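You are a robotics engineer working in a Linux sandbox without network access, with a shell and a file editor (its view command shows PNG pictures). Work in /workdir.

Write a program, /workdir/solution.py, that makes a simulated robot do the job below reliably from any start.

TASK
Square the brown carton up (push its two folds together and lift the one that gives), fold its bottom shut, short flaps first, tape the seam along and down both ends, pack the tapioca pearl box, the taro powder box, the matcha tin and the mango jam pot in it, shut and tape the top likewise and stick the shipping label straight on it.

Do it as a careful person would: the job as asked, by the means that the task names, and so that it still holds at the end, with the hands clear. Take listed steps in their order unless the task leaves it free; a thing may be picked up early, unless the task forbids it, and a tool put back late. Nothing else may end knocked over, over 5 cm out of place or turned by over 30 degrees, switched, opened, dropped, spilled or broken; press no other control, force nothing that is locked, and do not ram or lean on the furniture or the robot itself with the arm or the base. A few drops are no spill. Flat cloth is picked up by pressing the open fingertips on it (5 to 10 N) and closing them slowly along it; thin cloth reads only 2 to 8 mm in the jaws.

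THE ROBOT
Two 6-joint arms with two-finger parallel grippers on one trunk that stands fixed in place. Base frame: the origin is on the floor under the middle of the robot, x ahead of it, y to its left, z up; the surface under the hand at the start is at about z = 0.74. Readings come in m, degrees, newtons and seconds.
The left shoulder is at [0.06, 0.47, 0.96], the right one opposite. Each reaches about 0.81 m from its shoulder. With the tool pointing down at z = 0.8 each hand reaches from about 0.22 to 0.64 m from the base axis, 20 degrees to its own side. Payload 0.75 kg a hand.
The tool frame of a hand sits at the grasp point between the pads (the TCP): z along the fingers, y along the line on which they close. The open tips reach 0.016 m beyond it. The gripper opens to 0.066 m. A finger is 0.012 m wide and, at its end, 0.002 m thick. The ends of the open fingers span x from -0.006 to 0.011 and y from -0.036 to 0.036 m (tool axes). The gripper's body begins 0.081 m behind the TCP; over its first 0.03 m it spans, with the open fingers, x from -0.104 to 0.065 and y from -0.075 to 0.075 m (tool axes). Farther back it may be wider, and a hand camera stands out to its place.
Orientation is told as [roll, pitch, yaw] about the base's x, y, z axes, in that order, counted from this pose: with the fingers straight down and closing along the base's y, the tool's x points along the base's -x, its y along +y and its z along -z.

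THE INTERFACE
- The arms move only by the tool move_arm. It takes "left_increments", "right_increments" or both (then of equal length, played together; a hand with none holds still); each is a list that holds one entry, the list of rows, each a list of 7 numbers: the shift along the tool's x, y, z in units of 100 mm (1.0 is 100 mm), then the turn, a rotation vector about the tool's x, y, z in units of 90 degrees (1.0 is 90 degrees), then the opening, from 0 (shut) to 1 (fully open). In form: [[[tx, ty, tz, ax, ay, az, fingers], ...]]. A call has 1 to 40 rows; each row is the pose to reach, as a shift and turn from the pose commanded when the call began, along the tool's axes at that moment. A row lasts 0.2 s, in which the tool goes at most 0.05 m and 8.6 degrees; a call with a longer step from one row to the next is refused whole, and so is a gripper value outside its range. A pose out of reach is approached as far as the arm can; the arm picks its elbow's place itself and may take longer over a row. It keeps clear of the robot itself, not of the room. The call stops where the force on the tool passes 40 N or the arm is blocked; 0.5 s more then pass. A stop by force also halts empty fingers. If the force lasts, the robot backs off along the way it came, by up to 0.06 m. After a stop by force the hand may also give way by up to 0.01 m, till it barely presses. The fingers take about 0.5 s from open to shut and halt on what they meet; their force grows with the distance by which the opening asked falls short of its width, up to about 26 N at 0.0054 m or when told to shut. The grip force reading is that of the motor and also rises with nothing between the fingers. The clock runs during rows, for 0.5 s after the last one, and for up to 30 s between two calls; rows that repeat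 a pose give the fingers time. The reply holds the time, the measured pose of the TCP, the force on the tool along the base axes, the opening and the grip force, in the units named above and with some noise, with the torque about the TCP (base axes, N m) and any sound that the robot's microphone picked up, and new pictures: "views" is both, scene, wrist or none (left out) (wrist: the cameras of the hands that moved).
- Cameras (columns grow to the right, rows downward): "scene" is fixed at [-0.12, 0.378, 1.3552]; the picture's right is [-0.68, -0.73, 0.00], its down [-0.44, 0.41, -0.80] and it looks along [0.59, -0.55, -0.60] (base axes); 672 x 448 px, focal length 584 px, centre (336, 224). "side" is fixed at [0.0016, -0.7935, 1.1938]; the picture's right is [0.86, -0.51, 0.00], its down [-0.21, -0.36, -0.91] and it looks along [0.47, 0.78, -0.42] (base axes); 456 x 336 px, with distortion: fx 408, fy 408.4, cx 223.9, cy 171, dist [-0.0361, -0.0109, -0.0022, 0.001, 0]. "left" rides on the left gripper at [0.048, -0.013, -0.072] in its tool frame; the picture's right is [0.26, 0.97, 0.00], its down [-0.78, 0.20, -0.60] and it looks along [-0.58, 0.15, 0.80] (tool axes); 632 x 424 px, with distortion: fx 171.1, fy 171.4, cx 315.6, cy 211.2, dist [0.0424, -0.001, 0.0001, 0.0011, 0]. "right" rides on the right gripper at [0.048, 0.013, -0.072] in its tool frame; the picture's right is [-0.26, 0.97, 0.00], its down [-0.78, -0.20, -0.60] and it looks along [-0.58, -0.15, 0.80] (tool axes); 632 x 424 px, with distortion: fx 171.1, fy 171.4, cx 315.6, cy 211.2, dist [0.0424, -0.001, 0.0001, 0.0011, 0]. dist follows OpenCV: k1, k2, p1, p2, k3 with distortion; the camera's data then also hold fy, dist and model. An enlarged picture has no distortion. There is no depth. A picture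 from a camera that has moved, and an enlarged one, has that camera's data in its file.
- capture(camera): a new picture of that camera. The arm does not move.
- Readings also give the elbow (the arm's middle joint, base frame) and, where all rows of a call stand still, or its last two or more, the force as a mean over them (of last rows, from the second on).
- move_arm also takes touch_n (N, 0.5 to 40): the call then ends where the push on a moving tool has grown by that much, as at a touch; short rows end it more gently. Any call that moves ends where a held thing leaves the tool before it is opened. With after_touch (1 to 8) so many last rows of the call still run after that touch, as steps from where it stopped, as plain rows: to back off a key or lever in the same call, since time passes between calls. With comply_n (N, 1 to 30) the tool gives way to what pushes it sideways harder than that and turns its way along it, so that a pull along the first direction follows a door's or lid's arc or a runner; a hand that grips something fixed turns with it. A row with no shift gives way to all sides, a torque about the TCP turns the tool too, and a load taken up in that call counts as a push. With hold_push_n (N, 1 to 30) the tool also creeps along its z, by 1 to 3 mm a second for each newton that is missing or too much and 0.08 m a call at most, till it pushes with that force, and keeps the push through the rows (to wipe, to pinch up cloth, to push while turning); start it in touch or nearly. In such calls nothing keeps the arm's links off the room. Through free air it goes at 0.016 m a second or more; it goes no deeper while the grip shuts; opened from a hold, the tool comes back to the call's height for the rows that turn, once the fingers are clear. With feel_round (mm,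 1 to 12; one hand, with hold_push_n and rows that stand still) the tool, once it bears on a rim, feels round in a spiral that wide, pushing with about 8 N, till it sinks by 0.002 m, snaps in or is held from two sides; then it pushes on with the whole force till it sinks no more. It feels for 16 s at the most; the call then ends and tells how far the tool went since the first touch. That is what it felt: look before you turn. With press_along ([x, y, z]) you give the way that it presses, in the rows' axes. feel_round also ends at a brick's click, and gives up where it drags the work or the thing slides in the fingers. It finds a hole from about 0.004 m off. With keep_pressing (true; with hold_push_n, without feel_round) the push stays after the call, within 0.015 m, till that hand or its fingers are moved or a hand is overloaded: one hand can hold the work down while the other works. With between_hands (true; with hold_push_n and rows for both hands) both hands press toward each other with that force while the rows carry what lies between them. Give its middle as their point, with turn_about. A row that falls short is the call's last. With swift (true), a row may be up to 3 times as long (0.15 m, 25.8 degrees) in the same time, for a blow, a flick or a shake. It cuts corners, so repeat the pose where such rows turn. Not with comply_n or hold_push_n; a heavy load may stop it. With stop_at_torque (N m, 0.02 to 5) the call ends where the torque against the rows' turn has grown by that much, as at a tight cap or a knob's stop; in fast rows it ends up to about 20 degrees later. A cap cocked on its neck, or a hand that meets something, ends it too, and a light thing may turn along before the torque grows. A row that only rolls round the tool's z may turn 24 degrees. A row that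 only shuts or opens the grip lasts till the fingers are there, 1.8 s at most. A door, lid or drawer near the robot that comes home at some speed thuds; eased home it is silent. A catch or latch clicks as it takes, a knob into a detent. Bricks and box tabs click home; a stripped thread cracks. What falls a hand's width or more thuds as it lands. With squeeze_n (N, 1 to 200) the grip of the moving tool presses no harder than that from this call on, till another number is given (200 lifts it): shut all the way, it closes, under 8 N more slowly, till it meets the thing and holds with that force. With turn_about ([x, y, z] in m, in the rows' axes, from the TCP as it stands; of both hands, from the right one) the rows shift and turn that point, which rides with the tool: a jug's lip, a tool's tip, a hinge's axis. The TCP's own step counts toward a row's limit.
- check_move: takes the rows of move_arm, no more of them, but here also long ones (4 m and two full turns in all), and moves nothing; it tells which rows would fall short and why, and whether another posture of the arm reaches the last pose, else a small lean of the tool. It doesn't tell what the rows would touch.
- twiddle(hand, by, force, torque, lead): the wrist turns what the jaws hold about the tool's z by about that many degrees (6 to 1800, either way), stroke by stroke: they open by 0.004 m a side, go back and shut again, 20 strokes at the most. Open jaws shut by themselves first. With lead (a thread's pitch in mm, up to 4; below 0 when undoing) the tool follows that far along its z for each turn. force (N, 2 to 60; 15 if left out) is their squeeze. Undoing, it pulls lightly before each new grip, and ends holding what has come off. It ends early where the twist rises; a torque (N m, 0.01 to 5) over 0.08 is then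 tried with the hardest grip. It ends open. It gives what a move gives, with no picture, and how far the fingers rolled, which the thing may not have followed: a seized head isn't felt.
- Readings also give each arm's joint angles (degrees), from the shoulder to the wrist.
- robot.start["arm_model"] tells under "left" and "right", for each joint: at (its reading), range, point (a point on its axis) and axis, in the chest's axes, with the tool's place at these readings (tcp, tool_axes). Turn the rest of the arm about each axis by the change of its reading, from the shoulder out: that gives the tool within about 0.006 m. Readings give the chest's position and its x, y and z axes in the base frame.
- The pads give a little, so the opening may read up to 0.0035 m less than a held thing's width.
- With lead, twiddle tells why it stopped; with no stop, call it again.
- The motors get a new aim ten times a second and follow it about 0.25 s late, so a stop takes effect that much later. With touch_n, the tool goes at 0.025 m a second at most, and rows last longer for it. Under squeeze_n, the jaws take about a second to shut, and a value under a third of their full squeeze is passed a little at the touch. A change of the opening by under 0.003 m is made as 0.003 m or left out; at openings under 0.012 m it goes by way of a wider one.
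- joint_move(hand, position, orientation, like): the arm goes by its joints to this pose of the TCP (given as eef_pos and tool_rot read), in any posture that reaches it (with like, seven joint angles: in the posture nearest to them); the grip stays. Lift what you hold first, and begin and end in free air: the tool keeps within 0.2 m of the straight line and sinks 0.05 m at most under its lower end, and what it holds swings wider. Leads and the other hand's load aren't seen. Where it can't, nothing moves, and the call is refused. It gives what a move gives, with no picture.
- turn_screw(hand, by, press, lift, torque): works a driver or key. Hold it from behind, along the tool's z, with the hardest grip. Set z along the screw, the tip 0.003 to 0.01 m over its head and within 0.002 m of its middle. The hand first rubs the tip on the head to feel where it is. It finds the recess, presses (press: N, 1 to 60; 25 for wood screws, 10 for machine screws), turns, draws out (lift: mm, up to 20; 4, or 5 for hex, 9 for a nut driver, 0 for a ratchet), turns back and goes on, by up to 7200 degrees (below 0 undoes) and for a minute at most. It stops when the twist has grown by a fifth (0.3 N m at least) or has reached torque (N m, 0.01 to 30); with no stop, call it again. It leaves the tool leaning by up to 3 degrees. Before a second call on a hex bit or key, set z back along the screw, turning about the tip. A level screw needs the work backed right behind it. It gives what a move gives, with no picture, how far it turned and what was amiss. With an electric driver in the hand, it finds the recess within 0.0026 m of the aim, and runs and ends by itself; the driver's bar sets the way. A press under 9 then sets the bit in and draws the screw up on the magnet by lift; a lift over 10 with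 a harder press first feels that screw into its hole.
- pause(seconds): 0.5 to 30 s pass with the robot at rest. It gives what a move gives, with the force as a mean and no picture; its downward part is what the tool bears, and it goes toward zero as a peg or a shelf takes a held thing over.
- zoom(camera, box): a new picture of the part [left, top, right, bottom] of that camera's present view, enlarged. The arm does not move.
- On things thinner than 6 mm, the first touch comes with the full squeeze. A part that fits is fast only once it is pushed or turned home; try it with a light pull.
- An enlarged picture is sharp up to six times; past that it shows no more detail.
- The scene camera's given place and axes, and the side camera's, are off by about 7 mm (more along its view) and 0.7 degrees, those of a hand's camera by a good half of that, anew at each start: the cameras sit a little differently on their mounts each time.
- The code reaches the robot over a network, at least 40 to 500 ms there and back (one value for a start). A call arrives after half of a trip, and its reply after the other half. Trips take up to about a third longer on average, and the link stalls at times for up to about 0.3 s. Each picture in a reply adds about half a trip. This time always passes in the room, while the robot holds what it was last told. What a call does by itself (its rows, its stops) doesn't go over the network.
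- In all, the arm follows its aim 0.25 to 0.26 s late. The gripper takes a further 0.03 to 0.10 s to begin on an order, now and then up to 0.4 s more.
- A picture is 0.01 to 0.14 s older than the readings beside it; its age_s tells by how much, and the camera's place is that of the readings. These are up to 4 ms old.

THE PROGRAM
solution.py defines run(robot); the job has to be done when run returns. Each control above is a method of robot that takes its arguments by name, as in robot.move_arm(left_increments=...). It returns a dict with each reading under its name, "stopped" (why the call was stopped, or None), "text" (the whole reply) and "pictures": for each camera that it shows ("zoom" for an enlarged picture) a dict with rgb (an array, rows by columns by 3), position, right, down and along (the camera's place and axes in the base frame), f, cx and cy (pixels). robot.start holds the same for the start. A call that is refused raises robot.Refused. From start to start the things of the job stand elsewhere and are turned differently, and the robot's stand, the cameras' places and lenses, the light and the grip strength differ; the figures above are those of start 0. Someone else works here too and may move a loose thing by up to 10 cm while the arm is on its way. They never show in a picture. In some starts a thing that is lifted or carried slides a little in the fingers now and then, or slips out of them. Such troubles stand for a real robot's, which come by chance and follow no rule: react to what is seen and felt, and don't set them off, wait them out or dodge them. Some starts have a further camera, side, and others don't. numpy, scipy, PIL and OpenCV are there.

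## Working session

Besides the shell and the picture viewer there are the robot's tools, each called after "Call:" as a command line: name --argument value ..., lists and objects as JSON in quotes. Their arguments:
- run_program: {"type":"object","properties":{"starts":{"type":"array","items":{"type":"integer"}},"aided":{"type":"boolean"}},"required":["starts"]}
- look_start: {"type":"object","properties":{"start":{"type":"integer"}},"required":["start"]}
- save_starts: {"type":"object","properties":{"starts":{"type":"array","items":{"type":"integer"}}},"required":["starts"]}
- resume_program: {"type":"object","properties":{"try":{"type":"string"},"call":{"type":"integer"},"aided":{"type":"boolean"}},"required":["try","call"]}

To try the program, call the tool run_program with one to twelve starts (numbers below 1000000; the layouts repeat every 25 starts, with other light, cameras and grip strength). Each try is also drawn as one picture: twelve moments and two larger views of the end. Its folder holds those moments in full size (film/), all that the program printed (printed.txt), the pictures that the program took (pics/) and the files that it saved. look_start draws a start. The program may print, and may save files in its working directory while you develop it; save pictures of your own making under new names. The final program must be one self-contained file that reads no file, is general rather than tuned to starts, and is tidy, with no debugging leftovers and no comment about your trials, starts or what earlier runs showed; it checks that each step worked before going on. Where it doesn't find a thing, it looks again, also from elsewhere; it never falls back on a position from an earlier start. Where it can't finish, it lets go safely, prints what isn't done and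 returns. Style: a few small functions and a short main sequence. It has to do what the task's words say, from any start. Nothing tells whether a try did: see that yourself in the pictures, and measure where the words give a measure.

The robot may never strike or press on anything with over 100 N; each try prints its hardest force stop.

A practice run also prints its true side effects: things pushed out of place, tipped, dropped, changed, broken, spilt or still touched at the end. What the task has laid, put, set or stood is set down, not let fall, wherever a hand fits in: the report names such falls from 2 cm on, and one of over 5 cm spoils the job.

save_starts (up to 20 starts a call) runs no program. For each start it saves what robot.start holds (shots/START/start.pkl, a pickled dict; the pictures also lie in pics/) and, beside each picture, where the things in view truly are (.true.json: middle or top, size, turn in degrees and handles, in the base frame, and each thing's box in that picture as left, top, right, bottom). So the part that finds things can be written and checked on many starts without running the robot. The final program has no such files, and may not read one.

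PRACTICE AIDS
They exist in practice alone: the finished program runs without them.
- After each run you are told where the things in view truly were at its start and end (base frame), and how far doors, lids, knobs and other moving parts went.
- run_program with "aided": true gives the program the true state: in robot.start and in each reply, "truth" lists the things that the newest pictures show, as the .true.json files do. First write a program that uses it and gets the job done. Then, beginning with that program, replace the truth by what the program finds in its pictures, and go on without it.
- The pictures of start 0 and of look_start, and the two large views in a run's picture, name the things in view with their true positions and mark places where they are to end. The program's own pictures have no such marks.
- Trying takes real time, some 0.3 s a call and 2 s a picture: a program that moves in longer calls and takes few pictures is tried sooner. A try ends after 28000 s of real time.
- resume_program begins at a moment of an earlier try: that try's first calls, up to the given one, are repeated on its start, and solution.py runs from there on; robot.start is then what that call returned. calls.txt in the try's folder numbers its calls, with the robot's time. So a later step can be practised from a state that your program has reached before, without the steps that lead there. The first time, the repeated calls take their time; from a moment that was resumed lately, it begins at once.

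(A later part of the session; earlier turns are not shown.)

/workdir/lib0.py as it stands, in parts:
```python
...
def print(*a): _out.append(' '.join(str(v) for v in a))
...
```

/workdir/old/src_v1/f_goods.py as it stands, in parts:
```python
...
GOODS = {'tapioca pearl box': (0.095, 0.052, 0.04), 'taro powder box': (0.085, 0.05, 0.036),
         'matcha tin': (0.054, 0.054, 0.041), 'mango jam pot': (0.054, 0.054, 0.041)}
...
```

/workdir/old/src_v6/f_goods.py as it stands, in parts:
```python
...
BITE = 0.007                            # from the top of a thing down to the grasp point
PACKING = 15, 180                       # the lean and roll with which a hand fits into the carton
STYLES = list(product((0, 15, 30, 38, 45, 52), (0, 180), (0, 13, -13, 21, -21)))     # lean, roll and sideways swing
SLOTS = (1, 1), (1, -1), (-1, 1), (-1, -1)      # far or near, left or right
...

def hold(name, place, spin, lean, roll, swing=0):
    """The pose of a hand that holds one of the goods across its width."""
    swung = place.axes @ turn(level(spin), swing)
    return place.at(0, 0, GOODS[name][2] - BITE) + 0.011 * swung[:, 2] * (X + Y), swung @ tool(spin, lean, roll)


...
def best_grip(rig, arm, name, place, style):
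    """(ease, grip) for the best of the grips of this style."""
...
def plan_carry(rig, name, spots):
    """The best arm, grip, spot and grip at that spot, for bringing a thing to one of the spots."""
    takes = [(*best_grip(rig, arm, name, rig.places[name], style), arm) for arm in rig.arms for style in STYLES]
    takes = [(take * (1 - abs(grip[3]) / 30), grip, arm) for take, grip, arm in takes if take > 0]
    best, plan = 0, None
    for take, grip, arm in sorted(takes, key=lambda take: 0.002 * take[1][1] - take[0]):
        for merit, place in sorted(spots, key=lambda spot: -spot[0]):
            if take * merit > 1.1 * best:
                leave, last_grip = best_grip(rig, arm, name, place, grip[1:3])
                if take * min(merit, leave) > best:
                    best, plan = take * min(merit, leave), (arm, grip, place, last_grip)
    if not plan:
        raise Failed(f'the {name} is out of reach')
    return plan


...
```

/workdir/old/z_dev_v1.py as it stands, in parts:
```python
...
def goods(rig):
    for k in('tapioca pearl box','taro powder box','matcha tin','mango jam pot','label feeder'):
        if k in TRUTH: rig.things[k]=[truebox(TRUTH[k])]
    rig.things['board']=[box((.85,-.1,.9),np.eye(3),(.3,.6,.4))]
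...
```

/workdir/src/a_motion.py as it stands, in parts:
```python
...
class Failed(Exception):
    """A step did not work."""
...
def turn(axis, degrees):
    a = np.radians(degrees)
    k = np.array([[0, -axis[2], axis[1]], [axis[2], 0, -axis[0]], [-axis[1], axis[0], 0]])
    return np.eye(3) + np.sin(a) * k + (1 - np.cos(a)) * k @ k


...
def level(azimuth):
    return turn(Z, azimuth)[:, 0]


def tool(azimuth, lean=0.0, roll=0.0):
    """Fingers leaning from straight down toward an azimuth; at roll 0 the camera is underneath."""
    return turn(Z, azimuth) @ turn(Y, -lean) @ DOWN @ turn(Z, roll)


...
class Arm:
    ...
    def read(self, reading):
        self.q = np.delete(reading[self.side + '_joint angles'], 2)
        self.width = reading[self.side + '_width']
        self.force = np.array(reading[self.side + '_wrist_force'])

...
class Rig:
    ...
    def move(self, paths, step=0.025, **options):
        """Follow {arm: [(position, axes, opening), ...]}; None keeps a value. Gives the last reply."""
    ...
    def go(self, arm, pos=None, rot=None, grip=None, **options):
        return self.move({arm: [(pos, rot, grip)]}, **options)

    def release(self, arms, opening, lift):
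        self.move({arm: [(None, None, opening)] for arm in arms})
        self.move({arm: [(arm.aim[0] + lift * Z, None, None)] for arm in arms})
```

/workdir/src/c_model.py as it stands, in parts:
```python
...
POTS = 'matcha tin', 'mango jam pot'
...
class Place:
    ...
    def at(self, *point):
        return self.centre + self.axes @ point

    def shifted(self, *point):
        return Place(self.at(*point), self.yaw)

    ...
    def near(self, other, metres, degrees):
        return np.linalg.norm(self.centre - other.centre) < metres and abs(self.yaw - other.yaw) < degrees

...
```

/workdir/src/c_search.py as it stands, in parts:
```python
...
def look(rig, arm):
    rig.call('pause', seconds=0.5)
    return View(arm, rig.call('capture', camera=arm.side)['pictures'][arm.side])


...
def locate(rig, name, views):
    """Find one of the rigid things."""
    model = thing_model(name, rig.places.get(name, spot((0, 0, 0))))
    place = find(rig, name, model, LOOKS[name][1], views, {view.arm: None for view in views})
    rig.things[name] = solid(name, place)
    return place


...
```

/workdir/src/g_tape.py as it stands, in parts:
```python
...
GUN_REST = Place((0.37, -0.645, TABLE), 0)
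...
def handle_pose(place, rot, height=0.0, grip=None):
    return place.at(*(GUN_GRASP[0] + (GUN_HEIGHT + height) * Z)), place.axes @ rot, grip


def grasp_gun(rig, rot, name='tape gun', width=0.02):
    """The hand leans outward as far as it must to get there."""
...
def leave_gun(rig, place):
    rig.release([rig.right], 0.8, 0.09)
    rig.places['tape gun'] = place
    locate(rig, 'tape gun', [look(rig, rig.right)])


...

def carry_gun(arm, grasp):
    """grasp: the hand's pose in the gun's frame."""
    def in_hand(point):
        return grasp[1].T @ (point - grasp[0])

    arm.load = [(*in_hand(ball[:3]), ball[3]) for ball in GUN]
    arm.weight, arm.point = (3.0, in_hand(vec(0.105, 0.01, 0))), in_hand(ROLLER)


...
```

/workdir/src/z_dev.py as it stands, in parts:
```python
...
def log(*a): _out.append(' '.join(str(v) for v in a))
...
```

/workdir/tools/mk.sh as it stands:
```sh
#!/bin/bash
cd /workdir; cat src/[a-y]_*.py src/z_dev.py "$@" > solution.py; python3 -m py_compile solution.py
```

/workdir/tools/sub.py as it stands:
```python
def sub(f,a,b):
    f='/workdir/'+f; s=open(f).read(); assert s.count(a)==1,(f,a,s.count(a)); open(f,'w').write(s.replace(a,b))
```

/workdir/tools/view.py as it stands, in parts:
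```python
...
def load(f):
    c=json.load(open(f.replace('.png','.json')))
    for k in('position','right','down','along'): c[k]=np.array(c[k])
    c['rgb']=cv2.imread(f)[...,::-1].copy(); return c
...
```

```bash
cd /workdir && cp -r src old/src_v7 && grep -n "slide_gun\|leave_gun" src/*.py exp/drop_gun.py exp/all.py; cat tools/sub.py; cat exp/drop_gun.py; cat exp/all.py
```

```text
src/g_tape.py:32:def leave_gun(rig, place):
src/g_tape.py:46:    leave_gun(rig, GUN_REST)
src/g_tape.py:57:    leave_gun(rig, GUN_REST)
src/g_tape.py:60:def slide_gun(rig, goal):
src/g_tape.py:73:        leave_gun(rig, goal)
src/g_tape.py:116:    slide_gun(rig, GUN_REST)
src/g_tape.py:131:        leave_gun(rig, GUN_REST)
src/g_tape.py:132:    slide_gun(rig, place)
src/i_main.py:41:    slide_gun(rig, GUN_REST)
exp/drop_gun.py:31:        attempt(rig,slide_gun,GUN_REST,arms=[rig.right])
def sub(f,a,b):
    f='/workdir/'+f; s=open(f).read(); assert s.count(a)==1,(f,a,s.count(a)); open(f,'w').write(s.replace(a,b))
def gunstate(tag=''):
    t=TRUTH['red tape gun']; log('NOTE gun',tag,t['handles'][0],t['yaw'],t['tilt'],t['foot_top_z'])
def drop_on_way(rig,pos,rot,f):
    arm=rig.right; room=Room(FIXTURES+rig.boxes(),rig.left.balls())
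    way=route(lambda q: room.clearance(arm.balls(q)),arm.aim_q,arm.joints_for(pos,rot)); k=max(1,int(f*len(way)))
    try: rig.move({arm:[(*arm.tool_at(q),None if i<k else .5) for i,q in enumerate(way[:k+2])]},step=.035)
    except Failed: pass
    at=arm.pose()[0].round(3); back_off(rig,[arm]); old=TRUTH['red tape gun']; n0=rig.n; look_round(rig,[arm]); n1=rig.n
    if TRUTH['red tape gun'] is old:
        for cam in('scene','side','left'):
            with suppress(rig.robot.Refused): snap(rig,cam); rig.call('pause',seconds=.5)
    t=TRUTH['red tape gun']; gunstate(f'f={f:.2f} calls {n0} {n1} '+('STALE' if t is old else ''))
    if t is old: return
    lie='tape gun' if t['tilt']<10 else 'upturned gun' if t['tilt']>165 else 'gun on edge' if abs(t['handles'][0][2]-.772)<.004 else None
    if not lie: return log('NOTE odd lie')
    true=spot(truth_of(lie)+(8,3,1)); got=[n for n in GUN_LIES if n in rig.things]
    if got!=[lie] or not rig.places[lie].near(true,.02,8):
        log('NOTE WRONG',lie,got)
        for n in GUN_LIES: rig.things.pop(n,None)
        rig.places[lie]=true; rig.things[lie]=solid(lie,true)
def main(rig):
    steps(rig,0,5); stance='on its flaps'
    rim=centre(rig,stance,SHORT_FOLDED); hold_short_flaps(rig,rim); rig.bent.add('long'); fold_long_flaps(rig,rim,True)
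    place=find_carton(rig,carton_model(stance,rig.places['carton'],top=SHUT),[rig.right]); top=rim_of(place,stance).shifted(0,0,CARD)
    rnd=np.random.default_rng(int(abs(rig.left.offset[0])*1e6))
    for k in range(10):
        mark(rig,100+k); log(f'== {100+k} drop at call {rig.n}')
        arm,place=rig.right,attempt(rig,grasp_gun,GUN_GRASP[1],arms=[rig.right])
        carry_gun(arm,GUN_GRASP); rig.move({arm:[handle_pose(place,GUN_GRASP[1],0.12)]},step=0.012)
        drop_on_way(rig,*gun_pose(top,GUN_GRASP,END+0.025,0.05,100)[:2],rnd.uniform(.3,.85))
        attempt(rig,slide_gun,GUN_REST,arms=[rig.right])
TRIES=2
def inspect(rig):
    c=rig.places['carton']
    rig.travel(rig.left,vec(.3,.3,1.0),tool(60,35,180))
    def aim(arm,eye,target,half):
        best=None
        for az,le,ro in product(range(-180,180,15),range(0,100,10),range(-180,180,30)):
            rot=tool(az,le,ro); cam=rot@vec(-.58,.15*(1 if arm.side=='left' else -1),.8); pos=eye-rot@vec(.048,0,-.072)
            d=unit(target-eye); ang=np.degrees(np.arccos(cam@d)); loc=rot.T@d
            if ang<30 and loc[0]<-.7:
                q=arm.joints_for(pos,rot); m=min(margin(q),30)-ang/3
                if (best is None or m>best[0]) and Room(FIXTURES+rig.boxes(),rig.other(arm).balls()).clearance(arm.balls(q))>.015: best=m,pos,rot
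        if not best or best[0]<-3: return log('no view',eye)
        rig.travel(arm,*best[1:],1); v=look(rig,arm); zoomat(rig,arm.side,target,half,v.cam)
    aim(rig.right,c.at(.25,-.03,.17),c.at(.12,0,.06),100)
    aim(rig.right,c.at(-.22,-.04,.2),c.at(-.12,0,.06),100)
    aim(rig.right,c.at(0,0,.3),c.at(0,0,.1),140)
    park(rig,rig.right)
def main(rig): steps(rig); inspect(rig)
```

```bash
cd /workdir && cat > tmp/ed.py <<'E'
exec(open('/workdir/tools/sub.py').read())
f='src/f_goods.py'
sub(f,"STYLES = list(product((0, 15, 30, 38, 45, 52), (0, 180), (0, 13, -13, 21, -21)))     # lean, roll and sideways swing",
      "STYLES = list(product((0, 15, 30, 38, 45, 52), (0, 180), (0, 0.025, -0.025), (0, 13, -13, 21, -21)))")
sub(f,'''def hold(name, place, spin, lean, roll, swing=0):
    """The pose of a hand that holds one of the goods across its width."""
    swung = place.axes @ turn(level(spin), swing)
    return place.at(0, 0, GOODS[name][2] - BITE) + 0.011 * swung[:, 2] * (X + Y), swung @ tool(spin, lean, roll)
''','''def hold(name, place, spin, lean, roll, off_middle=0, swing=0):
    """The pose of a hand that holds one of the goods across its width. The last four numbers are the grip's style."""
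    swung = place.axes @ turn(level(spin), swing)
    pos = place.at(*(off_middle * level(spin) + (GOODS[name][2] - BITE) * Z))
    return pos + 0.011 * swung[:, 2] * (X + Y), swung @ tool(spin, lean, roll)
''')
sub(f,'''    takes = [(*best_grip(rig, arm, name, rig.places[name], style), arm) for arm in rig.arms for style in STYLES]
    takes = [(take * (1 - abs(grip[3]) / 30), grip, arm) for take, grip, arm in takes if take > 0]
''','''    styles = [style for style in STYLES if not (style[2] and name in POTS)]
    takes = [(*best_grip(rig, arm, name, rig.places[name], style), arm) for arm in rig.arms for style in styles]
    takes = [(take * (1 - abs(grip[3]) / 0.035) * (1 - abs(grip[4]) / 30), grip, arm)
             for take, grip, arm in takes if take > 0]
''')
sub(f,"best_grip(rig, arm, name, place, grip[1:3])","best_grip(rig, arm, name, place, grip[1:4])")
f='src/g_tape.py'
s=open('/workdir/'+f).read()
a=s.index('def leave_gun'); b=s.index('def carry_gun')
s=s[:a]+'''def leave_gun(rig, place, name='tape gun'):
    rig.release([rig.right], 0.8, 0.09)
    rig.places[name] = place
    locate(rig, name, [look(rig, rig.right)])


def slide_gun(rig, goal, name='tape gun'):
    """Bring it along the table to this place, unless it is there."""
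    for tries_left in (2, 1, 0):
        if rig.places[name].near(goal, 0.025, 12):
            return
        if not tries_left:
            raise Failed('the tape gun is not at its place')
        grasp_gun(rig, tool(0, -10), name)
        rig.move({rig.right: [handle_pose(goal, tool(0, -10))]}, step=0.012)
        leave_gun(rig, goal, name)


def turn_gun_over(rig):
    """Raised by the end of its handle, it swings down in the fingers; the hand rolls over and lays it back."""
    def swing(roll):
        return [(GUN_REST.at(0.24, 0, 0.036) - 0.275 * turn(Y, rise)[:, 0], tool(0, 0.75 * rise - 10, roll), None)
                for rise in range(0, 76, 5)]

    slide_gun(rig, GUN_REST.shifted(-0.075, 0, 0), 'upturned gun')
    grasp_gun(rig, tool(0, -10, 180), 'upturned gun')
    rig.move({rig.right: swing(180) + [swing(roll)[-1] for roll in (90, 0)] + swing(0)[::-1]}, step=0.012)
    leave_gun(rig, GUN_REST)


def tip_gun_down(rig):
    """It stands on the rim of its roll: draw it to its place and lean it over till it settles on its plate."""
    arm, rot, place = rig.right, tool(0, -10), GUN_REST.shifted(-0.05, 0, 0)
    grasp_gun(rig, rot, 'gun on edge', 0.032)
    rig.move({arm: [handle_pose(place, rot), handle_pose(place, turn(X, 50) @ rot, 0.012)]}, step=0.012)
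    rig.go(arm, grip=0.8)
    rig.go(arm, arm.aim[0] - 0.06 * arm.aim[1][:, 2])
    rig.go(arm, *handle_pose(GUN_REST, rot, 0.05))
    leave_gun(rig, GUN_REST)


def bring_gun(rig, goal):
    """Bring it to this place, right side up."""
    if 'gun on edge' in rig.things:
        tip_gun_down(rig)
    if 'upturned gun' in rig.things:
        turn_gun_over(rig)
    slide_gun(rig, goal)


'''+s[b:]
open('/workdir/'+f,'w').write(s)
sub(f,'''    slide_gun(rig, GUN_REST)
    arm, place''','''    bring_gun(rig, GUN_REST)
    arm, place''')
sub(f,'''    slide_gun(rig, place)
''','''    bring_gun(rig, place)
''')
sub('src/i_main.py','slide_gun(rig, GUN_REST)','bring_gun(rig, GUN_REST)')
sub('exp/drop_gun.py','slide_gun','bring_gun')
E
python3 tmp/ed.py && time python3 tmp/g7.py 24 && time python3 tmp/g6.py 0 1
```

```text
600 9
(4, 6) taro powder box [658. -82. -21.] -0.035021079889052655
(4, 18) taro powder box [642. -15. -19.] -0.04614532428828852
(11, 8) tapioca pearl box [488. 153.  99.] -0.060455755231433275
(12, 2) taro powder box [ 524.   54. -108.] -0.002947447675246622
(15, 1) matcha tin [ 711. -114.   24.] -0.0008801541227990129
(15, 3) matcha tin [692. -24.  50.] -0.20253132440074864
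(15, 13) tapioca pearl box [567. 156.  11.] -0.0036886275862190133
(15, 22) matcha tin [709. -95.  53.] -0.003267320053163063
(24, 4) mango jam pot [ 720. -111. -105.] -0.0045506026458321
25
4 tarR:0.2>(460,15) tarL:0.5>(340,300) || tapL:0.9>(300,30) 0.8 tarL:0.8>(320,15) 0.9 matL:1.0>(320,15) 0.9 manL:1.0>(320,15) 0.9
real	1m4.234s
user	1m56.769s
sys	0m2.195s

real	4m5.694s
user	7m38.091s
sys	0m0.219s
```

```bash
cd /workdir && tools/mk.sh exp/all.py && cat tools/brief.sh
```

```text
#!/bin/bash
# brief.sh N [TAIL]: the unusual lines and the last lines of the last N runs
cd /workdir; for d in $(ls -dt runs/*/ | head -${1:-1} | sort -t_ -k1,1 -k2.6n); do echo "#### $d $(grep '^==' $d/out.txt | awk '{printf "%s@%s ",$2,$NF}')"; n=$(wc -l < $d/out.txt); awk -v n=$n -v t=${2:-3} '!/^==/ && (NR>n-t || /STOP|TEXT|REFUSED|FAIL|RETRY|rips|NOTE/)' $d/out.txt | cut -c1-200; done
```

Call:
run_program --starts '[7,310,4,12]' --aided true

```text
start 7: the program ran to its end; ended at 1422 s after 650 calls; force stops 0; side effects: none; picture: runs/114_start7/film.png
truly, at the start (base frame, m): brown carton middle [0.391, -0.183, 0.742], turned -71.0 degrees; tapioca pearl box middle [0.312, 0.067, 0.76], turned 28.0 degrees; brown carton inside top [0.349, -0.198, 0.828], turned -71.0 degrees; taro powder box middle [0.413, 0.025, 0.758], turned -99.0 degrees; matcha tin middle [0.345, 0.171, 0.76], turned -125.0 degrees; mango jam pot middle [0.454, 0.136, 0.76], turned 55.0 degrees; shipping label middle [0.603, 0.041, 0.815], turned -109.0 degrees; brown carton left wall middle [0.379, -0.15, 0.749], turned to 2.0 degrees (shut 90.0, open 0.0); brown carton left bottom flap middle [0.294, -0.18, 0.749], turned to 0.0 degrees (shut 90.0, open 0.0); brown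 carton front bottom flap middle [0.302, -0.214, 0.742], turned to 0.0 degrees (shut 90.0, open 0.0); brown carton left top flap middle [0.464, -0.12, 0.749], turned to 0.0 degrees (shut 90.0, open 0.0); brown carton front top flap middle [0.479, -0.152, 0.742], turned to 0.0 degrees (shut 90.0, open 0.0); brown carton back wall middle [0.447, -0.343, 0.752], turned to 178.0 degrees (shut 90.0, open 0.0); brown carton back bottom flap middle [0.359, -0.374, 0.752], turned to 0.0 degrees (shut 90.0, open 0.0); brown carton back top flap middle [0.536, -0.312, 0.752], turned to 0.0 degrees (shut 90.0, open 0.0); brown carton right wall middle [0.459, -0.377, 0.745], turned to 2.0 degrees (shut 90.0, open 0.0)
truly, at the end (base frame, m): brown carton middle [0.377, -0.122, 0.792], turned -24.0 degrees; tapioca pearl box middle [0.409, -0.189, 0.767], turned -26.0 degrees; brown carton inside top [0.342, -0.201, 0.748], turned -24.0 degrees; taro powder box middle [0.375, -0.26, 0.765], turned 156.0 degrees; matcha tin middle [0.298, -0.142, 0.768], turned 75.0 degrees; mango jam pot middle [0.279, 0.033, 0.767], turned 60.0 degrees; shipping label middle [0.603, 0.041, 0.815], turned -109.0 degrees; brown carton back top flap middle [0.307, -0.282, 0.886], turned to -1.4 degrees (shut 90.0, open 0.0); brown carton right top flap middle [0.454, -0.25, 0.882], turned to 0.0 degrees (shut 90.0, open 0.0); brown carton front top flap middle [0.377, -0.121, 0.886], turned to -1.2 degrees (shut 90.0, open 0.0); brown carton left top flap middle [0.231, -0.152, 0.882], turned to 0.7 degrees (shut 90.0, open 0.0); brown carton right wall middle [0.454, -0.25, 0.792], turned to 89.8 degrees (shut 90.0, open 0.0); brown carton back wall middle [0.307, -0.281, 0.792], turned to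 90.2 degrees (shut 90.0, open 0.0); brown carton right bottom flap middle [0.414, -0.233, 0.745], turned to 89.8 degrees (shut 90.0, open 0.0); brown carton left wall middle [0.231, -0.152, 0.792], turned to 89.8 degrees (shut 90.0, open 0.0); brown carton back bottom flap middle [0.325, -0.241, 0.742], turned to 90.0 degrees (shut 90.0, open 0.0)
truly, parts that move: brown carton left wall turns from 90 (shut) to 0 (open) degrees: 2 at the start, 2 to 135 on the way, 89.8 at the end; brown carton left bottom flap turns from 90 (shut) to 0 (open) degrees: 0 at the start, 0 to 138.4 on the way, 89.8 at the end; brown carton front bottom flap turns from 90 (shut) to 0 (open) degrees: 0 at the start, -7.4 to 90.4 on the way, 90.1 at the end; brown carton left top flap turns from 90 (shut) to 0 (open) degrees: 0 at the start, 0 to 1.2 on the way, 0.7 at the end; brown carton front top flap turns from 90 (shut) to 0 (open) degrees: 0 at the start, -1.4 to 2.6 on the way, -1.2 at the end; brown carton back wall turns from 90 (shut) to 0 (open) degrees: 178 at the start, 45 to 178 on the way, 90.2 at the end; brown carton back bottom flap turns from 90 (shut) to 0 (open) degrees: 0 at the start, -4.1 to 90.4 on the way, 90 at the end; brown carton back top flap turns from 90 (shut) to 0 (open) degrees: 0 at the start, -9.2 to 1.4 on the way, -1.4 at the end
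Trying again: an arm was stopped.
Trying again: the mango jam pot is not in the carton.
Trying again: the mango jam pot is not in the carton.

start 310: the program ran to its end; ended at 1538 s after 603 calls; force stops 0; side effects: none; picture: runs/114_start310/film.png
truly, at the start (base frame, m): brown carton middle [0.466, -0.115, 0.742], turned -90.0 degrees; tapioca pearl box middle [0.535, 0.059, 0.76], turned 0.0 degrees; brown carton inside top [0.422, -0.115, 0.828], turned -90.0 degrees; taro powder box middle [0.463, 0.322, 0.758], turned -72.0 degrees; matcha tin middle [0.562, 0.185, 0.76], turned -155.0 degrees; mango jam pot middle [0.341, 0.191, 0.76], turned -175.0 degrees; shipping label middle [0.653, 0.184, 0.815], turned -95.0 degrees; brown carton left bottom flap middle [0.377, -0.079, 0.749], turned to 0.0 degrees (shut 90.0, open 0.0); brown carton front bottom flap middle [0.373, -0.115, 0.742], turned to 0.0 degrees (shut 90.0, open 0.0); brown carton left wall middle [0.467, -0.08, 0.749], turned to 2.0 degrees (shut 90.0, open 0.0); brown carton back bottom flap middle [0.372, -0.284, 0.752], turned to 0.0 degrees (shut 90.0, open 0.0); brown carton back wall middle [0.466, -0.285, 0.752], turned to 178.0 degrees (shut 90.0, open 0.0); brown carton left top flap middle [0.556, -0.08, 0.749], turned to 0.0 degrees (shut 90.0, open 0.0); brown carton front top flap middle [0.56, -0.115, 0.742], turned to 0.0 degrees (shut 90.0, open 0.0); brown carton back top flap middle [0.56, -0.285, 0.752], turned to 0.0 degrees (shut 90.0, open 0.0); label feeder middle [0.679, 0.182, 0.777], turned -95.0 degrees
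truly, at the end (base frame, m): brown carton middle [0.381, -0.128, 0.792], turned -26.0 degrees; tapioca pearl box middle [0.414, -0.198, 0.767], turned -27.0 degrees; brown carton inside top [0.343, -0.207, 0.748], turned -26.0 degrees; taro powder box middle [0.377, -0.267, 0.765], turned -27.0 degrees; matcha tin middle [0.358, 0.03, 0.766], turned -166.0 degrees; mango jam pot middle [0.341, 0.191, 0.76], turned -175.0 degrees; shipping label middle [0.653, 0.184, 0.815], turned -95.0 degrees; brown carton front top flap middle [0.381, -0.129, 0.886], turned to 0.1 degrees (shut 90.0, open 0.0); brown carton right top flap middle [0.455, -0.26, 0.882], turned to -0.2 degrees (shut 90.0, open 0.0); brown carton back top flap middle [0.308, -0.287, 0.886], turned to -1.5 degrees (shut 90.0, open 0.0); brown carton left top flap middle [0.236, -0.154, 0.882], turned to 0.8 degrees (shut 90.0, open 0.0); brown carton right wall middle [0.454, -0.261, 0.792], turned to 88.9 degrees (shut 90.0, open 0.0); brown carton back wall middle [0.308, -0.286, 0.792], turned to 91.1 degrees (shut 90.0, open 0.0); brown carton right bottom flap middle [0.415, -0.242, 0.745], turned to 89.8 degrees (shut 90.0, open 0.0); brown carton left wall middle [0.235, -0.154, 0.792], turned to 88.9 degrees (shut 90.0, open 0.0); brown carton front bottom flap middle [0.362, -0.167, 0.742], turned to 90.1 degrees (shut 90.0, open 0.0)
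truly, parts that move: brown carton left bottom flap turns from 90 (shut) to 0 (open) degrees: 0 at the start, 0 to 140.9 on the way, 89.8 at the end; brown carton front bottom flap turns from 90 (shut) to 0 (open) degrees: 0 at the start, -7.6 to 90.4 on the way, 90.1 at the end; brown carton left wall turns from 90 (shut) to 0 (open) degrees: 2 at the start, 2 to 135 on the way, 88.9 at the end; brown carton back bottom flap turns from 90 (shut) to 0 (open) degrees: 0 at the start, -4.7 to 90.5 on the way, 90 at the end; brown carton back wall turns from 90 (shut) to 0 (open) degrees: 178 at the start, 45 to 178 on the way, 91.1 at the end; brown carton left top flap turns from 90 (shut) to 0 (open) degrees: 0 at the start, 0 to 3.1 on the way, 0.8 at the end; brown carton front top flap turns from 90 (shut) to 0 (open) degrees: 0 at the start, -1.9 to 0.8 on the way, 0.1 at the end; brown carton back top flap turns from 90 (shut) to 0 (open) degrees: 0 at the start, -8.5 to 2.7 on the way, -1.5 at the end
Trying again: an arm was stopped.
Trying again: the matcha tin is not in the carton.
Trying again: the matcha tin is not in the carton.

start 4: the program ran to its end; ended at 1533 s after 674 calls; force stops 0; side effects: none; picture: runs/114_start4/film.png
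truly, at the start (base frame, m): brown carton middle [0.39, -0.155, 0.742], turned -90.0 degrees; tapioca pearl box middle [0.361, 0.068, 0.76], turned 8.0 degrees; brown carton inside top [0.345, -0.155, 0.828], turned -90.0 degrees; taro powder box middle [0.583, -0.025, 0.758], turned -10.0 degrees; matcha tin middle [0.513, 0.22, 0.76], turned -114.0 degrees; mango jam pot middle [0.294, 0.175, 0.76], turned 174.0 degrees; shipping label middle [0.555, 0.09, 0.815], turned -90.0 degrees; label feeder middle [0.581, 0.09, 0.777], turned -90.0 degrees; brown carton left wall middle [0.39, -0.12, 0.749], turned to 2.0 degrees (shut 90.0, open 0.0); brown carton back wall middle [0.39, -0.325, 0.752], turned to 178.0 degrees (shut 90.0, open 0.0); brown carton front bottom flap middle [0.296, -0.155, 0.742], turned to 0.0 degrees (shut 90.0, open 0.0); brown carton left bottom flap middle [0.3, -0.12, 0.749], turned to 0.0 degrees (shut 90.0, open 0.0); brown carton back bottom flap middle [0.296, -0.325, 0.752], turned to 0.0 degrees (shut 90.0, open 0.0); brown carton left top flap middle [0.48, -0.12, 0.749], turned to 0.0 degrees (shut 90.0, open 0.0); brown carton front top flap middle [0.484, -0.155, 0.742], turned to 0.0 degrees (shut 90.0, open 0.0); brown carton right wall middle [0.39, -0.36, 0.745], turned to 2.0 degrees (shut 90.0, open 0.0)
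truly, at the end (base frame, m): brown carton middle [0.393, -0.092, 0.792], turned -37.0 degrees; tapioca pearl box middle [0.41, -0.166, 0.767], turned -38.0 degrees; brown carton inside top [0.341, -0.162, 0.748], turned -37.0 degrees; taro powder box middle [0.361, -0.229, 0.765], turned 142.0 degrees; matcha tin middle [0.322, -0.087, 0.768], turned -2.0 degrees; mango jam pot middle [0.269, -0.155, 0.768], turned -91.0 degrees; shipping label middle [0.366, -0.125, 0.845], turned -127.0 degrees; brown carton right top flap middle [0.404, -0.208, 0.839], turned to 90.0 degrees (shut 90.0, open 0.0); brown carton back top flap middle [0.314, -0.197, 0.843], turned to 89.9 degrees (shut 90.0, open 0.0); red tape gun middle [0.414, -0.566, 0.769], turned 9.0 degrees; brown carton back wall middle [0.288, -0.231, 0.792], turned to 89.7 degrees (shut 90.0, open 0.0); brown carton right wall middle [0.438, -0.234, 0.792], turned to 90.3 degrees (shut 90.0, open 0.0); brown carton front top flap middle [0.367, -0.127, 0.843], turned to 90.3 degrees (shut 90.0, open 0.0); brown carton left top flap middle [0.277, -0.115, 0.839], turned to 90.0 degrees (shut 90.0, open 0.0); brown carton back bottom flap middle [0.314, -0.197, 0.742], turned to 90.0 degrees (shut 90.0, open 0.0); label feeder middle [0.581, 0.09, 0.777], turned -90.0 degrees
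truly, parts that move: brown carton left wall turns from 90 (shut) to 0 (open) degrees: 2 at the start, 2 to 135 on the way, 90.3 at the end; brown carton back wall turns from 90 (shut) to 0 (open) degrees: 178 at the start, 45 to 178 on the way, 89.7 at the end; brown carton front bottom flap turns from 90 (shut) to 0 (open) degrees: 0 at the start, -8.4 to 90.4 on the way, 90 at the end; brown carton left bottom flap turns from 90 (shut) to 0 (open) degrees: 0 at the start, -0.5 to 137.9 on the way, 89.7 at the end; brown carton back bottom flap turns from 90 (shut) to 0 (open) degrees: 0 at the start, -4.5 to 90.4 on the way, 90 at the end; brown carton left top flap turns from 90 (shut) to 0 (open) degrees: 0 at the start, 0 to 125.4 on the way, 90 at the end; brown carton front top flap turns from 90 (shut) to 0 (open) degrees: 0 at the start, -6.7 to 90.3 on the way, 90.3 at the end; brown carton right wall turns from 90 (shut) to 0 (open) degrees: 2 at the start, 2 to 135 on the way, 90.3 at the end

start 12: the program ran to its end; ended at 1764 s after 712 calls; force stops 0; side effects: none; picture: runs/114_start12/film.png
truly, at the start (base frame, m): brown carton middle [0.44, -0.205, 0.742], turned -90.0 degrees; tapioca pearl box middle [0.325, 0.01, 0.76], turned -86.0 degrees; brown carton inside top [0.395, -0.205, 0.828], turned -90.0 degrees; taro powder box middle [0.476, 0.01, 0.758], turned -106.0 degrees; matcha tin middle [0.441, 0.136, 0.76], turned -56.0 degrees; mango jam pot middle [0.317, 0.123, 0.76], turned 134.0 degrees; shipping label middle [0.605, 0.04, 0.815], turned -90.0 degrees; brown carton left bottom flap middle [0.35, -0.17, 0.749], turned to 0.0 degrees (shut 90.0, open 0.0); brown carton front bottom flap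 middle [0.346, -0.205, 0.742], turned to 0.0 degrees (shut 90.0, open 0.0); brown carton left wall middle [0.44, -0.17, 0.749], turned to 2.0 degrees (shut 90.0, open 0.0); brown carton back bottom flap middle [0.346, -0.375, 0.752], turned to 0.0 degrees (shut 90.0, open 0.0); brown carton left top flap middle [0.53, -0.17, 0.749], turned to 0.0 degrees (shut 90.0, open 0.0); brown carton front top flap middle [0.534, -0.205, 0.742], turned to 0.0 degrees (shut 90.0, open 0.0); brown carton back wall middle [0.44, -0.375, 0.752], turned to 178.0 degrees (shut 90.0, open 0.0); brown carton right bottom flap middle [0.35, -0.41, 0.745], turned to -0.0 degrees (shut 90.0, open 0.0); brown carton right wall middle [0.44, -0.41, 0.745], turned to 2.0 degrees (shut 90.0, open 0.0)
truly, at the end (base frame, m): brown carton middle [0.396, -0.081, 0.792], turned -39.0 degrees; tapioca pearl box middle [0.409, -0.155, 0.767], turned 139.0 degrees; brown carton inside top [0.341, -0.148, 0.748], turned -39.0 degrees; taro powder box middle [0.357, -0.213, 0.765], turned -42.0 degrees; matcha tin middle [0.328, -0.075, 0.768], turned 43.0 degrees; mango jam pot middle [0.275, -0.139, 0.768], turned -42.0 degrees; shipping label middle [0.366, -0.117, 0.845], turned -132.0 degrees; brown carton right top flap middle [0.402, -0.198, 0.839], turned to 90.0 degrees (shut 90.0, open 0.0); brown carton back top flap middle [0.313, -0.182, 0.843], turned to 90.0 degrees (shut 90.0, open 0.0); brown carton right wall middle [0.435, -0.225, 0.792], turned to 90.3 degrees (shut 90.0, open 0.0); brown carton back wall middle [0.286, -0.215, 0.792], turned to 89.7 degrees (shut 90.0, open 0.0); brown carton front top flap middle [0.369, -0.115, 0.843], turned to 90.3 degrees (shut 90.0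, open 0.0); red tape gun middle [0.463, -0.621, 0.769], turned 0.0 degrees; brown carton left top flap middle [0.28, -0.099, 0.839], turned to 90.0 degrees (shut 90.0, open 0.0); brown carton back bottom flap middle [0.313, -0.182, 0.742], turned to 90.0 degrees (shut 90.0, open 0.0); brown carton left wall middle [0.246, -0.071, 0.792], turned to 90.3 degrees (shut 90.0, open 0.0)
truly, parts that move: brown carton left bottom flap turns from 90 (shut) to 0 (open) degrees: 0 at the start, 0 to 139.1 on the way, 89.7 at the end; brown carton front bottom flap turns from 90 (shut) to 0 (open) degrees: 0 at the start, -8.8 to 90.5 on the way, 90 at the end; brown carton left wall turns from 90 (shut) to 0 (open) degrees: 2 at the start, 2 to 135 on the way, 90.3 at the end; brown carton back bottom flap turns from 90 (shut) to 0 (open) degrees: 0 at the start, -4.5 to 90.5 on the way, 90 at the end; brown carton left top flap turns from 90 (shut) to 0 (open) degrees: 0 at the start, 0 to 125.4 on the way, 90 at the end; brown carton front top flap turns from 90 (shut) to 0 (open) degrees: 0 at the start, -4.6 to 90.3 on the way, 90.3 at the end; brown carton back wall turns from 90 (shut) to 0 (open) degrees: 178 at the start, 45 to 178 on the way, 89.7 at the end; brown carton right bottom flap turns from 90 (shut) to 0 (open) degrees: -0 at the start, -1.1 to 139.8 on the way, 89.7 at the end
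Trying again: an arm was stopped.
```

```bash
cd /workdir && for s in 7 310; do echo "#### $s"; awk '/== 13 /,0' runs/114_start$s/out.txt | cut -c1-190 | tail -42; done; grep -n "STOP\|RETRY" runs/114_start12/out.txt | cut -c1-200
```

```text
#### 7
== 13 pack at call 390
[396] carton 350 -199 -25 92 sh 0.94 e 7 3 -2  
[400] matcha 353 173 0 sh 0.88 e 8 2 0  
[411] matcha 322 16 0 sh 0.81 e 7 2 0  
[415] matcha 322 16 0 sh 0.89 e 7 2 0  
[428] inside [ 306.8 -140.3  -24.9] share 0.99
== 14 pack at call 428
[434] carton 349 -199 -25 92 sh 0.92 e 7 3 -1  
[438] mango  461 138 0 sh 0.90 e 7 2 0  
[444] STOP stopped in row 5 (left hand): the held thing left the tool; the commanded pose is now the measured one < pack fetch shift put move
[444] RETRY Failed('an arm was stopped')
[502] round tape gun [ 372.2 -642.8   -0.1] share 0.85
[508] carton 350 -199 -25 92 sh 0.91 e 8 3 -1  
[514] RETRY Failed('the mango jam pot is not in the carton')
[567] round tape gun [ 372.2 -642.9   -0. ] share 0.85
[573] carton 349 -198 -25 92 sh 0.95 e 7 3 -1  
[579] RETRY Failed('the mango jam pot is not in the carton')
[632] round tape gun [ 372.2 -642.6   -0.1] share 0.86
[638] carton 349 -199 -25 92 sh 0.94 e 7 3 -1  
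[644] RETRY Failed('the mango jam pot is not in the carton')
FAIL Failed('the mango jam pot is not in the carton') attempt:1708 > pack:1403
#### 310
== 13 pack at call 388
[394] carton 351 -202 -26 92 sh 0.94 e 6 5 0  
[398] matcha 562 193 0 sh 0.76 e 0 8 0  
[404] STOP stopped in row 5 (left hand): the held thing left the tool; the commanded pose is now the measured one < pack fetch shift put move
[404] RETRY Failed('an arm was stopped')
[462] round tape gun [ 376.9 -646.1    0. ] share 0.85
[462] round mango jam pot [341.3 195.8  -0. ] share 0.62
[468] carton 351 -201 -26 92 sh 0.94 e 7 6 0  
[474] RETRY Failed('the matcha tin is not in the carton')
[527] round tape gun [ 376.8 -646.    -0. ] share 0.84
[527] round mango jam pot [341.2 195.9  -0. ] share 0.66
[533] carton 352 -202 -26 91 sh 0.95 e 7 5 0  
[536] inside [354.7  26.3   0. ] share 0.45
[536] RETRY Failed('the matcha tin is not in the carton')
[585] round tape gun [ 376.8 -646.    -0.1] share 0.85
[585] round mango jam pot [341.3 195.7  -0. ] share 0.76
[591] carton 351 -202 -26 91 sh 0.93 e 7 5 0  
[597] RETRY Failed('the matcha tin is not in the carton')
FAIL Failed('the matcha tin is not in the carton') attempt:1708 > pack:1403
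40:[281] STOP stopped in row 4 (right hand): the held thing left the tool; the commanded pose is now the measured one < main steps attempt put_gun_down move
41:[281] RETRY Failed('an arm was stopped')
```

```bash
cd /workdir && cat tools/data.py | head -70; python3 - <<'E'
import pickle
for run,name,n in(('114_start7','mango jam pot',444),('114_start310','matcha tin',404)):
    L=pickle.load(open(f'runs/{run}/log.pkl','rb')); last=None
    for e in L:
        if e['n']>=n-7:
            if e['n']<n+3: print(e['n'],e['name'],e['reply'].get('left_eef_pos'),e['reply'].get('left_tool_rot'),e['reply'].get('left_width'),[l for l in e['reply']['text'].split('\n') if 'heard' in l])
            for t in e['reply'].get('truth') or []:
                if t['name']==name:
                    s=(t['centre'],t['yaw'],t['tilt'],t.get('foot_top_z'),t.get('size'))
                    if s!=last: print(run,e['n'],s); last=s
E
```

```text
exec(open('/workdir/tools/dev.py').read())
import os
class FakeArm:
    def __init__(s,side): s.side=side; s.offset=np.zeros(6); s.mount=np.zeros(6); s.table=None; s.base=np.zeros(3)
    tool_at=Arm.tool_at
def dataset(run,arms=None,first=0):
    L=getlog(run); T={}; arms=arms or {s:FakeArm(s) for s in('left','right')}; V=[]
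    fs=[f for f in sorted(glob.glob(f'/workdir/runs/{run}/pics/*.png')) if '/000_' not in f]
    caps=[e for e in L if e['name'] in('capture','zoom')]; caps=caps[len(caps)-len(fs):]
    for e in L:
        for t in e['reply'].get('truth') or []: T[t['name']]=t
        if any(e is c for c in caps):
            f=fs.pop(0); c=e['args']['camera']
            if c in arms and e['n']>=first:
                arms[c].q=e['arms'][c]['q']; v=View(arms[c],loadpic(f)); v.file=f; v.truth=dict(T); v.n=e['n']; V.append(v)
    return arms,V,T
RUNS=[f'075_start{s}' for s in(0,3,4,8,9,12,15,18,21,24)]
def draw(V,m,zoom=1,centre=None,half=None):
    ims=[]; P=m.edges(m.numbers)[0]
    for v,mk,pl in zip(V,*m.found):
        im=cv2.resize(v.cam['rgb'],None,fx=zoom,fy=zoom,interpolation=cv2.INTER_CUBIC)
        r=(P[mk]-v.eye)@v.axes; e=(r*pl).sum(1)/np.linalg.norm(r,axis=1)/PIXEL
        for p,ee in zip((project(v.cam,P[mk])+.5)*zoom-.5,e): cv2.circle(im,(int(round(p[0])),int(round(p[1]))),1,(0,0,255) if abs(ee)<1 else(255,0,0),-1)
        if half:
            c=np.clip(project(v.cam,P.mean(0)),half,(632-half,424-half)).astype(int)*zoom; im=im[c[1]-half*zoom:c[1]+half*zoom,c[0]-half*zoom:c[0]+half*zoom]
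        ims.append(im)
    return ims
PAL=np.array([(0,0,0),(90,140,100),(170,120,70),(60,70,110),(255,255,255),(240,230,150),(170,110,220),(0,200,0),(255,140,0),(220,0,0),(0,255,255)],np.uint8)
def sheet(ims,cols,scale,out='/workdir/tmp/m1.png'):
    ims=[cv2.resize(i,None,fx=scale,fy=scale,interpolation=cv2.INTER_AREA) for i in ims]
    while len(ims)%cols: ims.append(ims[0]*0)
    cv2.imwrite(out,np.vstack([np.hstack(ims[i:i+cols]) for i in range(0,len(ims),cols)])[...,::-1])

def calibrated(run):
    arms,V,T=dataset(run); f=f'/workdir/tmp/cal_{run}.pkl'
    if not os.path.exists(f):
        t=T['brown carton']; sh=Model(lambda n:[(lying_boxes(spot(n),2),'card','table')],vec(t['centre'][0]*1e3,t['centre'][1]*1e3,t['yaw']+90),(.1,.1,.02))
        fit(V[:12],sh,(24,12,6,3,2,2),list(arms.values())); pickle.dump({s:(a.base,a.offset,a.mount) for s,a in arms.items()},open(f,'wb'))
    for s,c in pickle.load(open(f,'rb')).items(): arms[s].base,arms[s].offset,arms[s].mount=c
    for v in V: v.locate()
    return arms,V,T

_LOGS={}
def views_of(run):
    """{call number: (file, log entry)}"""
    if run not in _LOGS:
        L=getlog(run); fs=[f for f in sorted(glob.glob(f'/workdir/runs/{run}/pics/*.png'),key=lambda f:int(os.path.basename(f).split('_')[0])) if '/000_' not in f]
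        caps=[e for e in L if e['name'] in('capture','zoom')]; n=min(len(fs),len(caps))
        _LOGS[run]={e['n']:(f,e) for f,e in zip(fs[len(fs)-n:],caps[len(caps)-n:])}
    return _LOGS[run]
def view_at(run,n):
    f,e=views_of(run)[n]; a=Arm.__new__(Arm); a.__dict__.update(e['arms'][e['args']['camera']]); return View(a,loadpic(f))
def truth_at(run,n):
    T={}
    for e in getlog(run):
        if e['n']<=n:
            for t in e['reply'].get('truth') or []: T[t['name'].replace('brown carton ','')]=t
    return T
437 pause [0.4593, 0.1447, 0.8413] [-1.9, -12.2, -12.6] 0.0657 []
114_start7 437 ([0.454, 0.136, 0.76], 55.0, 0, [0.74, 0.781], [0.054, 0.054, 0.041])
438 capture None None None []
439 move_arm [0.4579, 0.1464, 0.8212] [-1.6, -12.3, -12.5] 0.0657 []
440 move_arm [0.4578, 0.1484, 0.7709] [-1.3, -12.4, -12.0] 0.0657 []
441 move_arm [0.4576, 0.1482, 0.7707] [-1.2, -12.4, -12.3] 0.0509 []
114_start7 441 ([0.454, 0.138, 0.76], 54.0, 0, [0.74, 0.781], [0.054, 0.054, 0.041])
442 move_arm [0.457, 0.1456, 0.8409] [-1.6, -12.1, -12.2] 0.0509 []
114_start7 442 ([0.455, 0.137, 0.831], 55.0, 0, [0.81, 0.851], [0.054, 0.054, 0.041])
443 move_arm [0.3176, 0.0229, 0.8425] [-1.4, -11.8, -27.7] 0.0509 []
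114_start7 443 ([0.313, 0.013, 0.833], 40.0, 0, [0.812, 0.854], [0.054, 0.054, 0.041])
444 move_arm [0.3189, 0.0248, 0.7869] [-1.0, -12.1, -27.6] 0.0 []
114_start7 444 ([0.279, 0.033, 0.767], 60.0, 88, [0.728, 0.805], [0.054, 0.054, 0.041])
445 move_arm [0.3197, 0.0245, 0.7867] [-1.0, -12.3, -27.6] 0.0 []
446 move_arm [0.3196, 0.0246, 0.7866] [-0.9, -12.3, -27.6] 0.0 []
397 pause [0.5608, 0.1892, 0.8455] [-3.8, -29.5, 3.1] 0.0656 []
114_start310 397 ([0.562, 0.185, 0.76], -155.0, 0, [0.74, 0.781], [0.054, 0.054, 0.041])
398 capture None None None []
399 move_arm [0.559, 0.1899, 0.8229] [-3.5, -29.0, 2.9] 0.0656 []
400 move_arm [0.5593, 0.1909, 0.7743] [-3.4, -28.9, 2.8] 0.0656 []
401 move_arm [0.5607, 0.1929, 0.7733] [-3.2, -29.3, 3.3] 0.051 []
114_start310 401 ([0.564, 0.187, 0.761], -154.0, 1, [0.74, 0.782], [0.054, 0.054, 0.041])
402 move_arm [0.5617, 0.1909, 0.8455] [-3.5, -29.2, 3.4] 0.051 []
114_start310 402 ([0.565, 0.187, 0.833], -154.0, 0, [0.812, 0.854], [0.054, 0.054, 0.041])
403 move_arm [0.359, -0.0024, 0.8484] [-1.6, -32.4, -87.3] 0.051 []
114_start310 403 ([0.353, -0.005, 0.828], 115.0, 1, [0.807, 0.849], [0.054, 0.054, 0.041])
404 move_arm [0.3629, -0.0049, 0.7969] [-0.8, -32.6, -87.0] 0.0 []
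114_start310 404 ([0.357, 0.03, 0.766], -166.0, 88, [0.735, 0.798], [0.054, 0.054, 0.041])
405 move_arm [0.3629, -0.005, 0.7967] [-0.8, -32.6, -87.1] 0.0 []
114_start310 405 ([0.358, 0.03, 0.766], -167.0, 88, [0.735, 0.798], [0.054, 0.054, 0.041])
406 move_arm [0.3628, -0.0049, 0.7967] [-0.8, -32.6, -87.1] 0.0 []
114_start310 408 ([0.358, 0.03, 0.766], -166.0, 88, [0.735, 0.798], [0.054, 0.054, 0.041])
```

View /workdir/runs/114_start7/film.png

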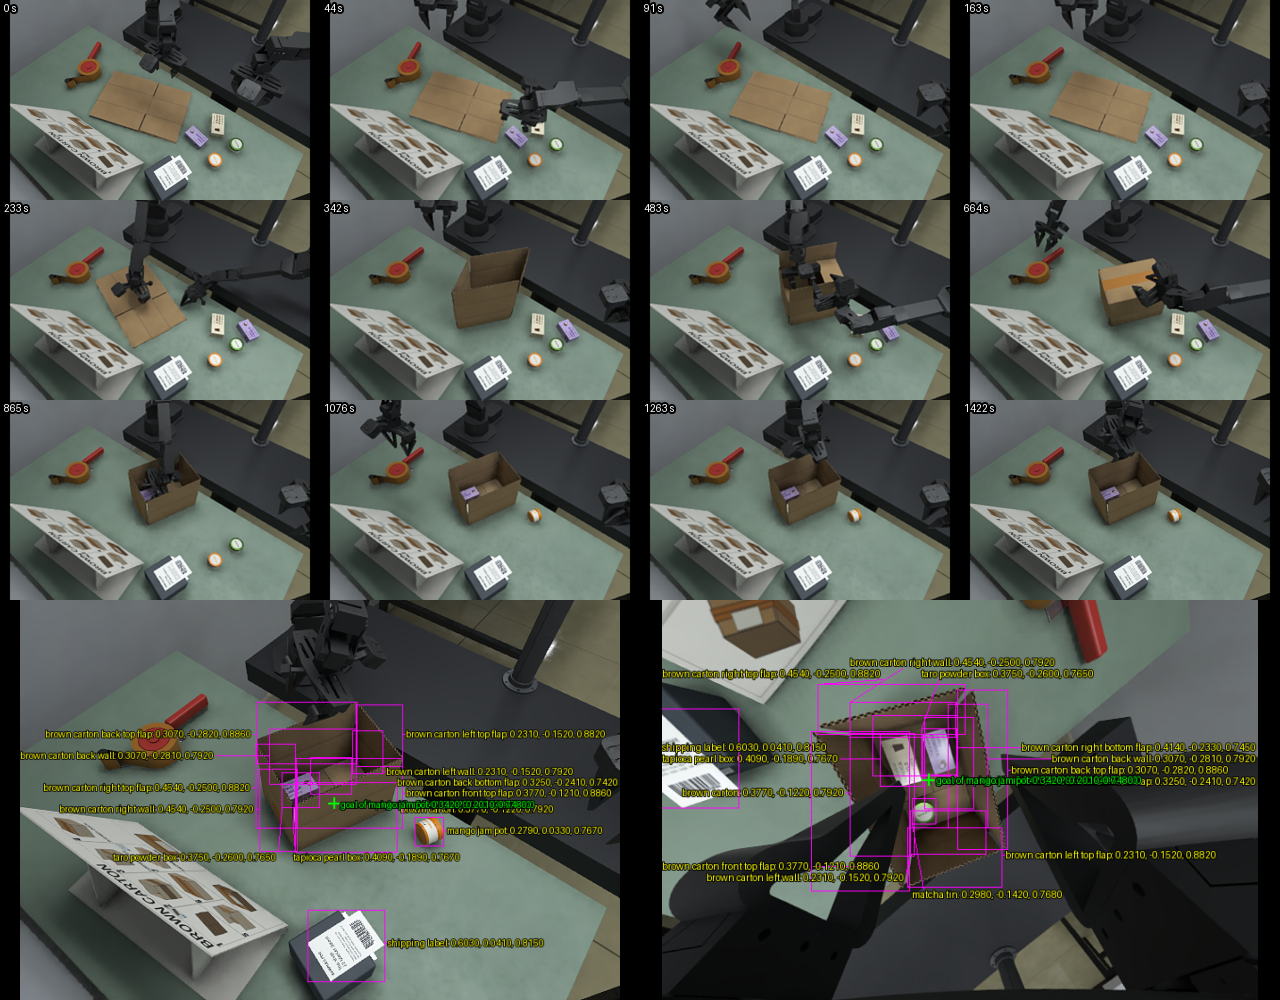

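```bash
cd /workdir
cat > tools/slips.py <<'E'
import pickle,glob,sys,numpy as np
G=['tapioca pearl box','taro powder box','matcha tin','mango jam pot','red tape gun']
for f in sorted(glob.glob(f'/workdir/runs/{sys.argv[1]}/log.pkl')):
    try: L=pickle.load(open(f,'rb'))
    except Exception: continue
    T={}; hist=[]
    for e in L:
        for t in e['reply'].get('truth') or []: T[t['name']]=t
        hist.append(dict(T))
    for i,e in enumerate(L):
        s=e['reply'].get('stopped') or ''
        if 'left the tool' in s:
            side='left' if 'left hand' in s else 'right'; p=np.array(L[i-1]['reply'].get(side+'_eef_pos') or e['reply'][side+'_eef_pos'])
            B=hist[i-1]; g=min((n for n in G if n in B),key=lambda n:np.linalg.norm(np.array(B[n]['handles'][0] if 'gun' in n else B[n]['centre'])-p))
            A=hist[min(i+62,len(L)-1)][g]; q=e['reply'][side+'_eef_pos']
            print(f.split('/')[3],e['n'],side[0],g[:9],s[11:18],'/'.join(x for x,_ in e['site'][-4:-1]),'hand',np.round(q,3),e['reply'][side+'_tool_rot'],'->',A['centre'],'tilt',A['tilt'],'F',L[i-1]['reply'].get(side+'_grasp_force'))
E
python3 tools/slips.py '[01][0189]*' 2>&1 | cut -c1-230
```

```text
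Traceback (most recent call last):
  File "/workdir/tools/slips.py", line 16, in <module>
    print(f.split('/')[3],e['n'],side[0],g[:9],s[11:18],'/'.join(x for x,_ in e['site'][-4:-1]),'hand',np.round(q,3),e['reply'][side+'_tool_rot'],'->',A['centre'],'tilt',A['tilt'],'F',L[i-1]['reply'].get(side+'_grasp_force'))
                                                                              ~^^^^^^^^
KeyError: 'site'
```

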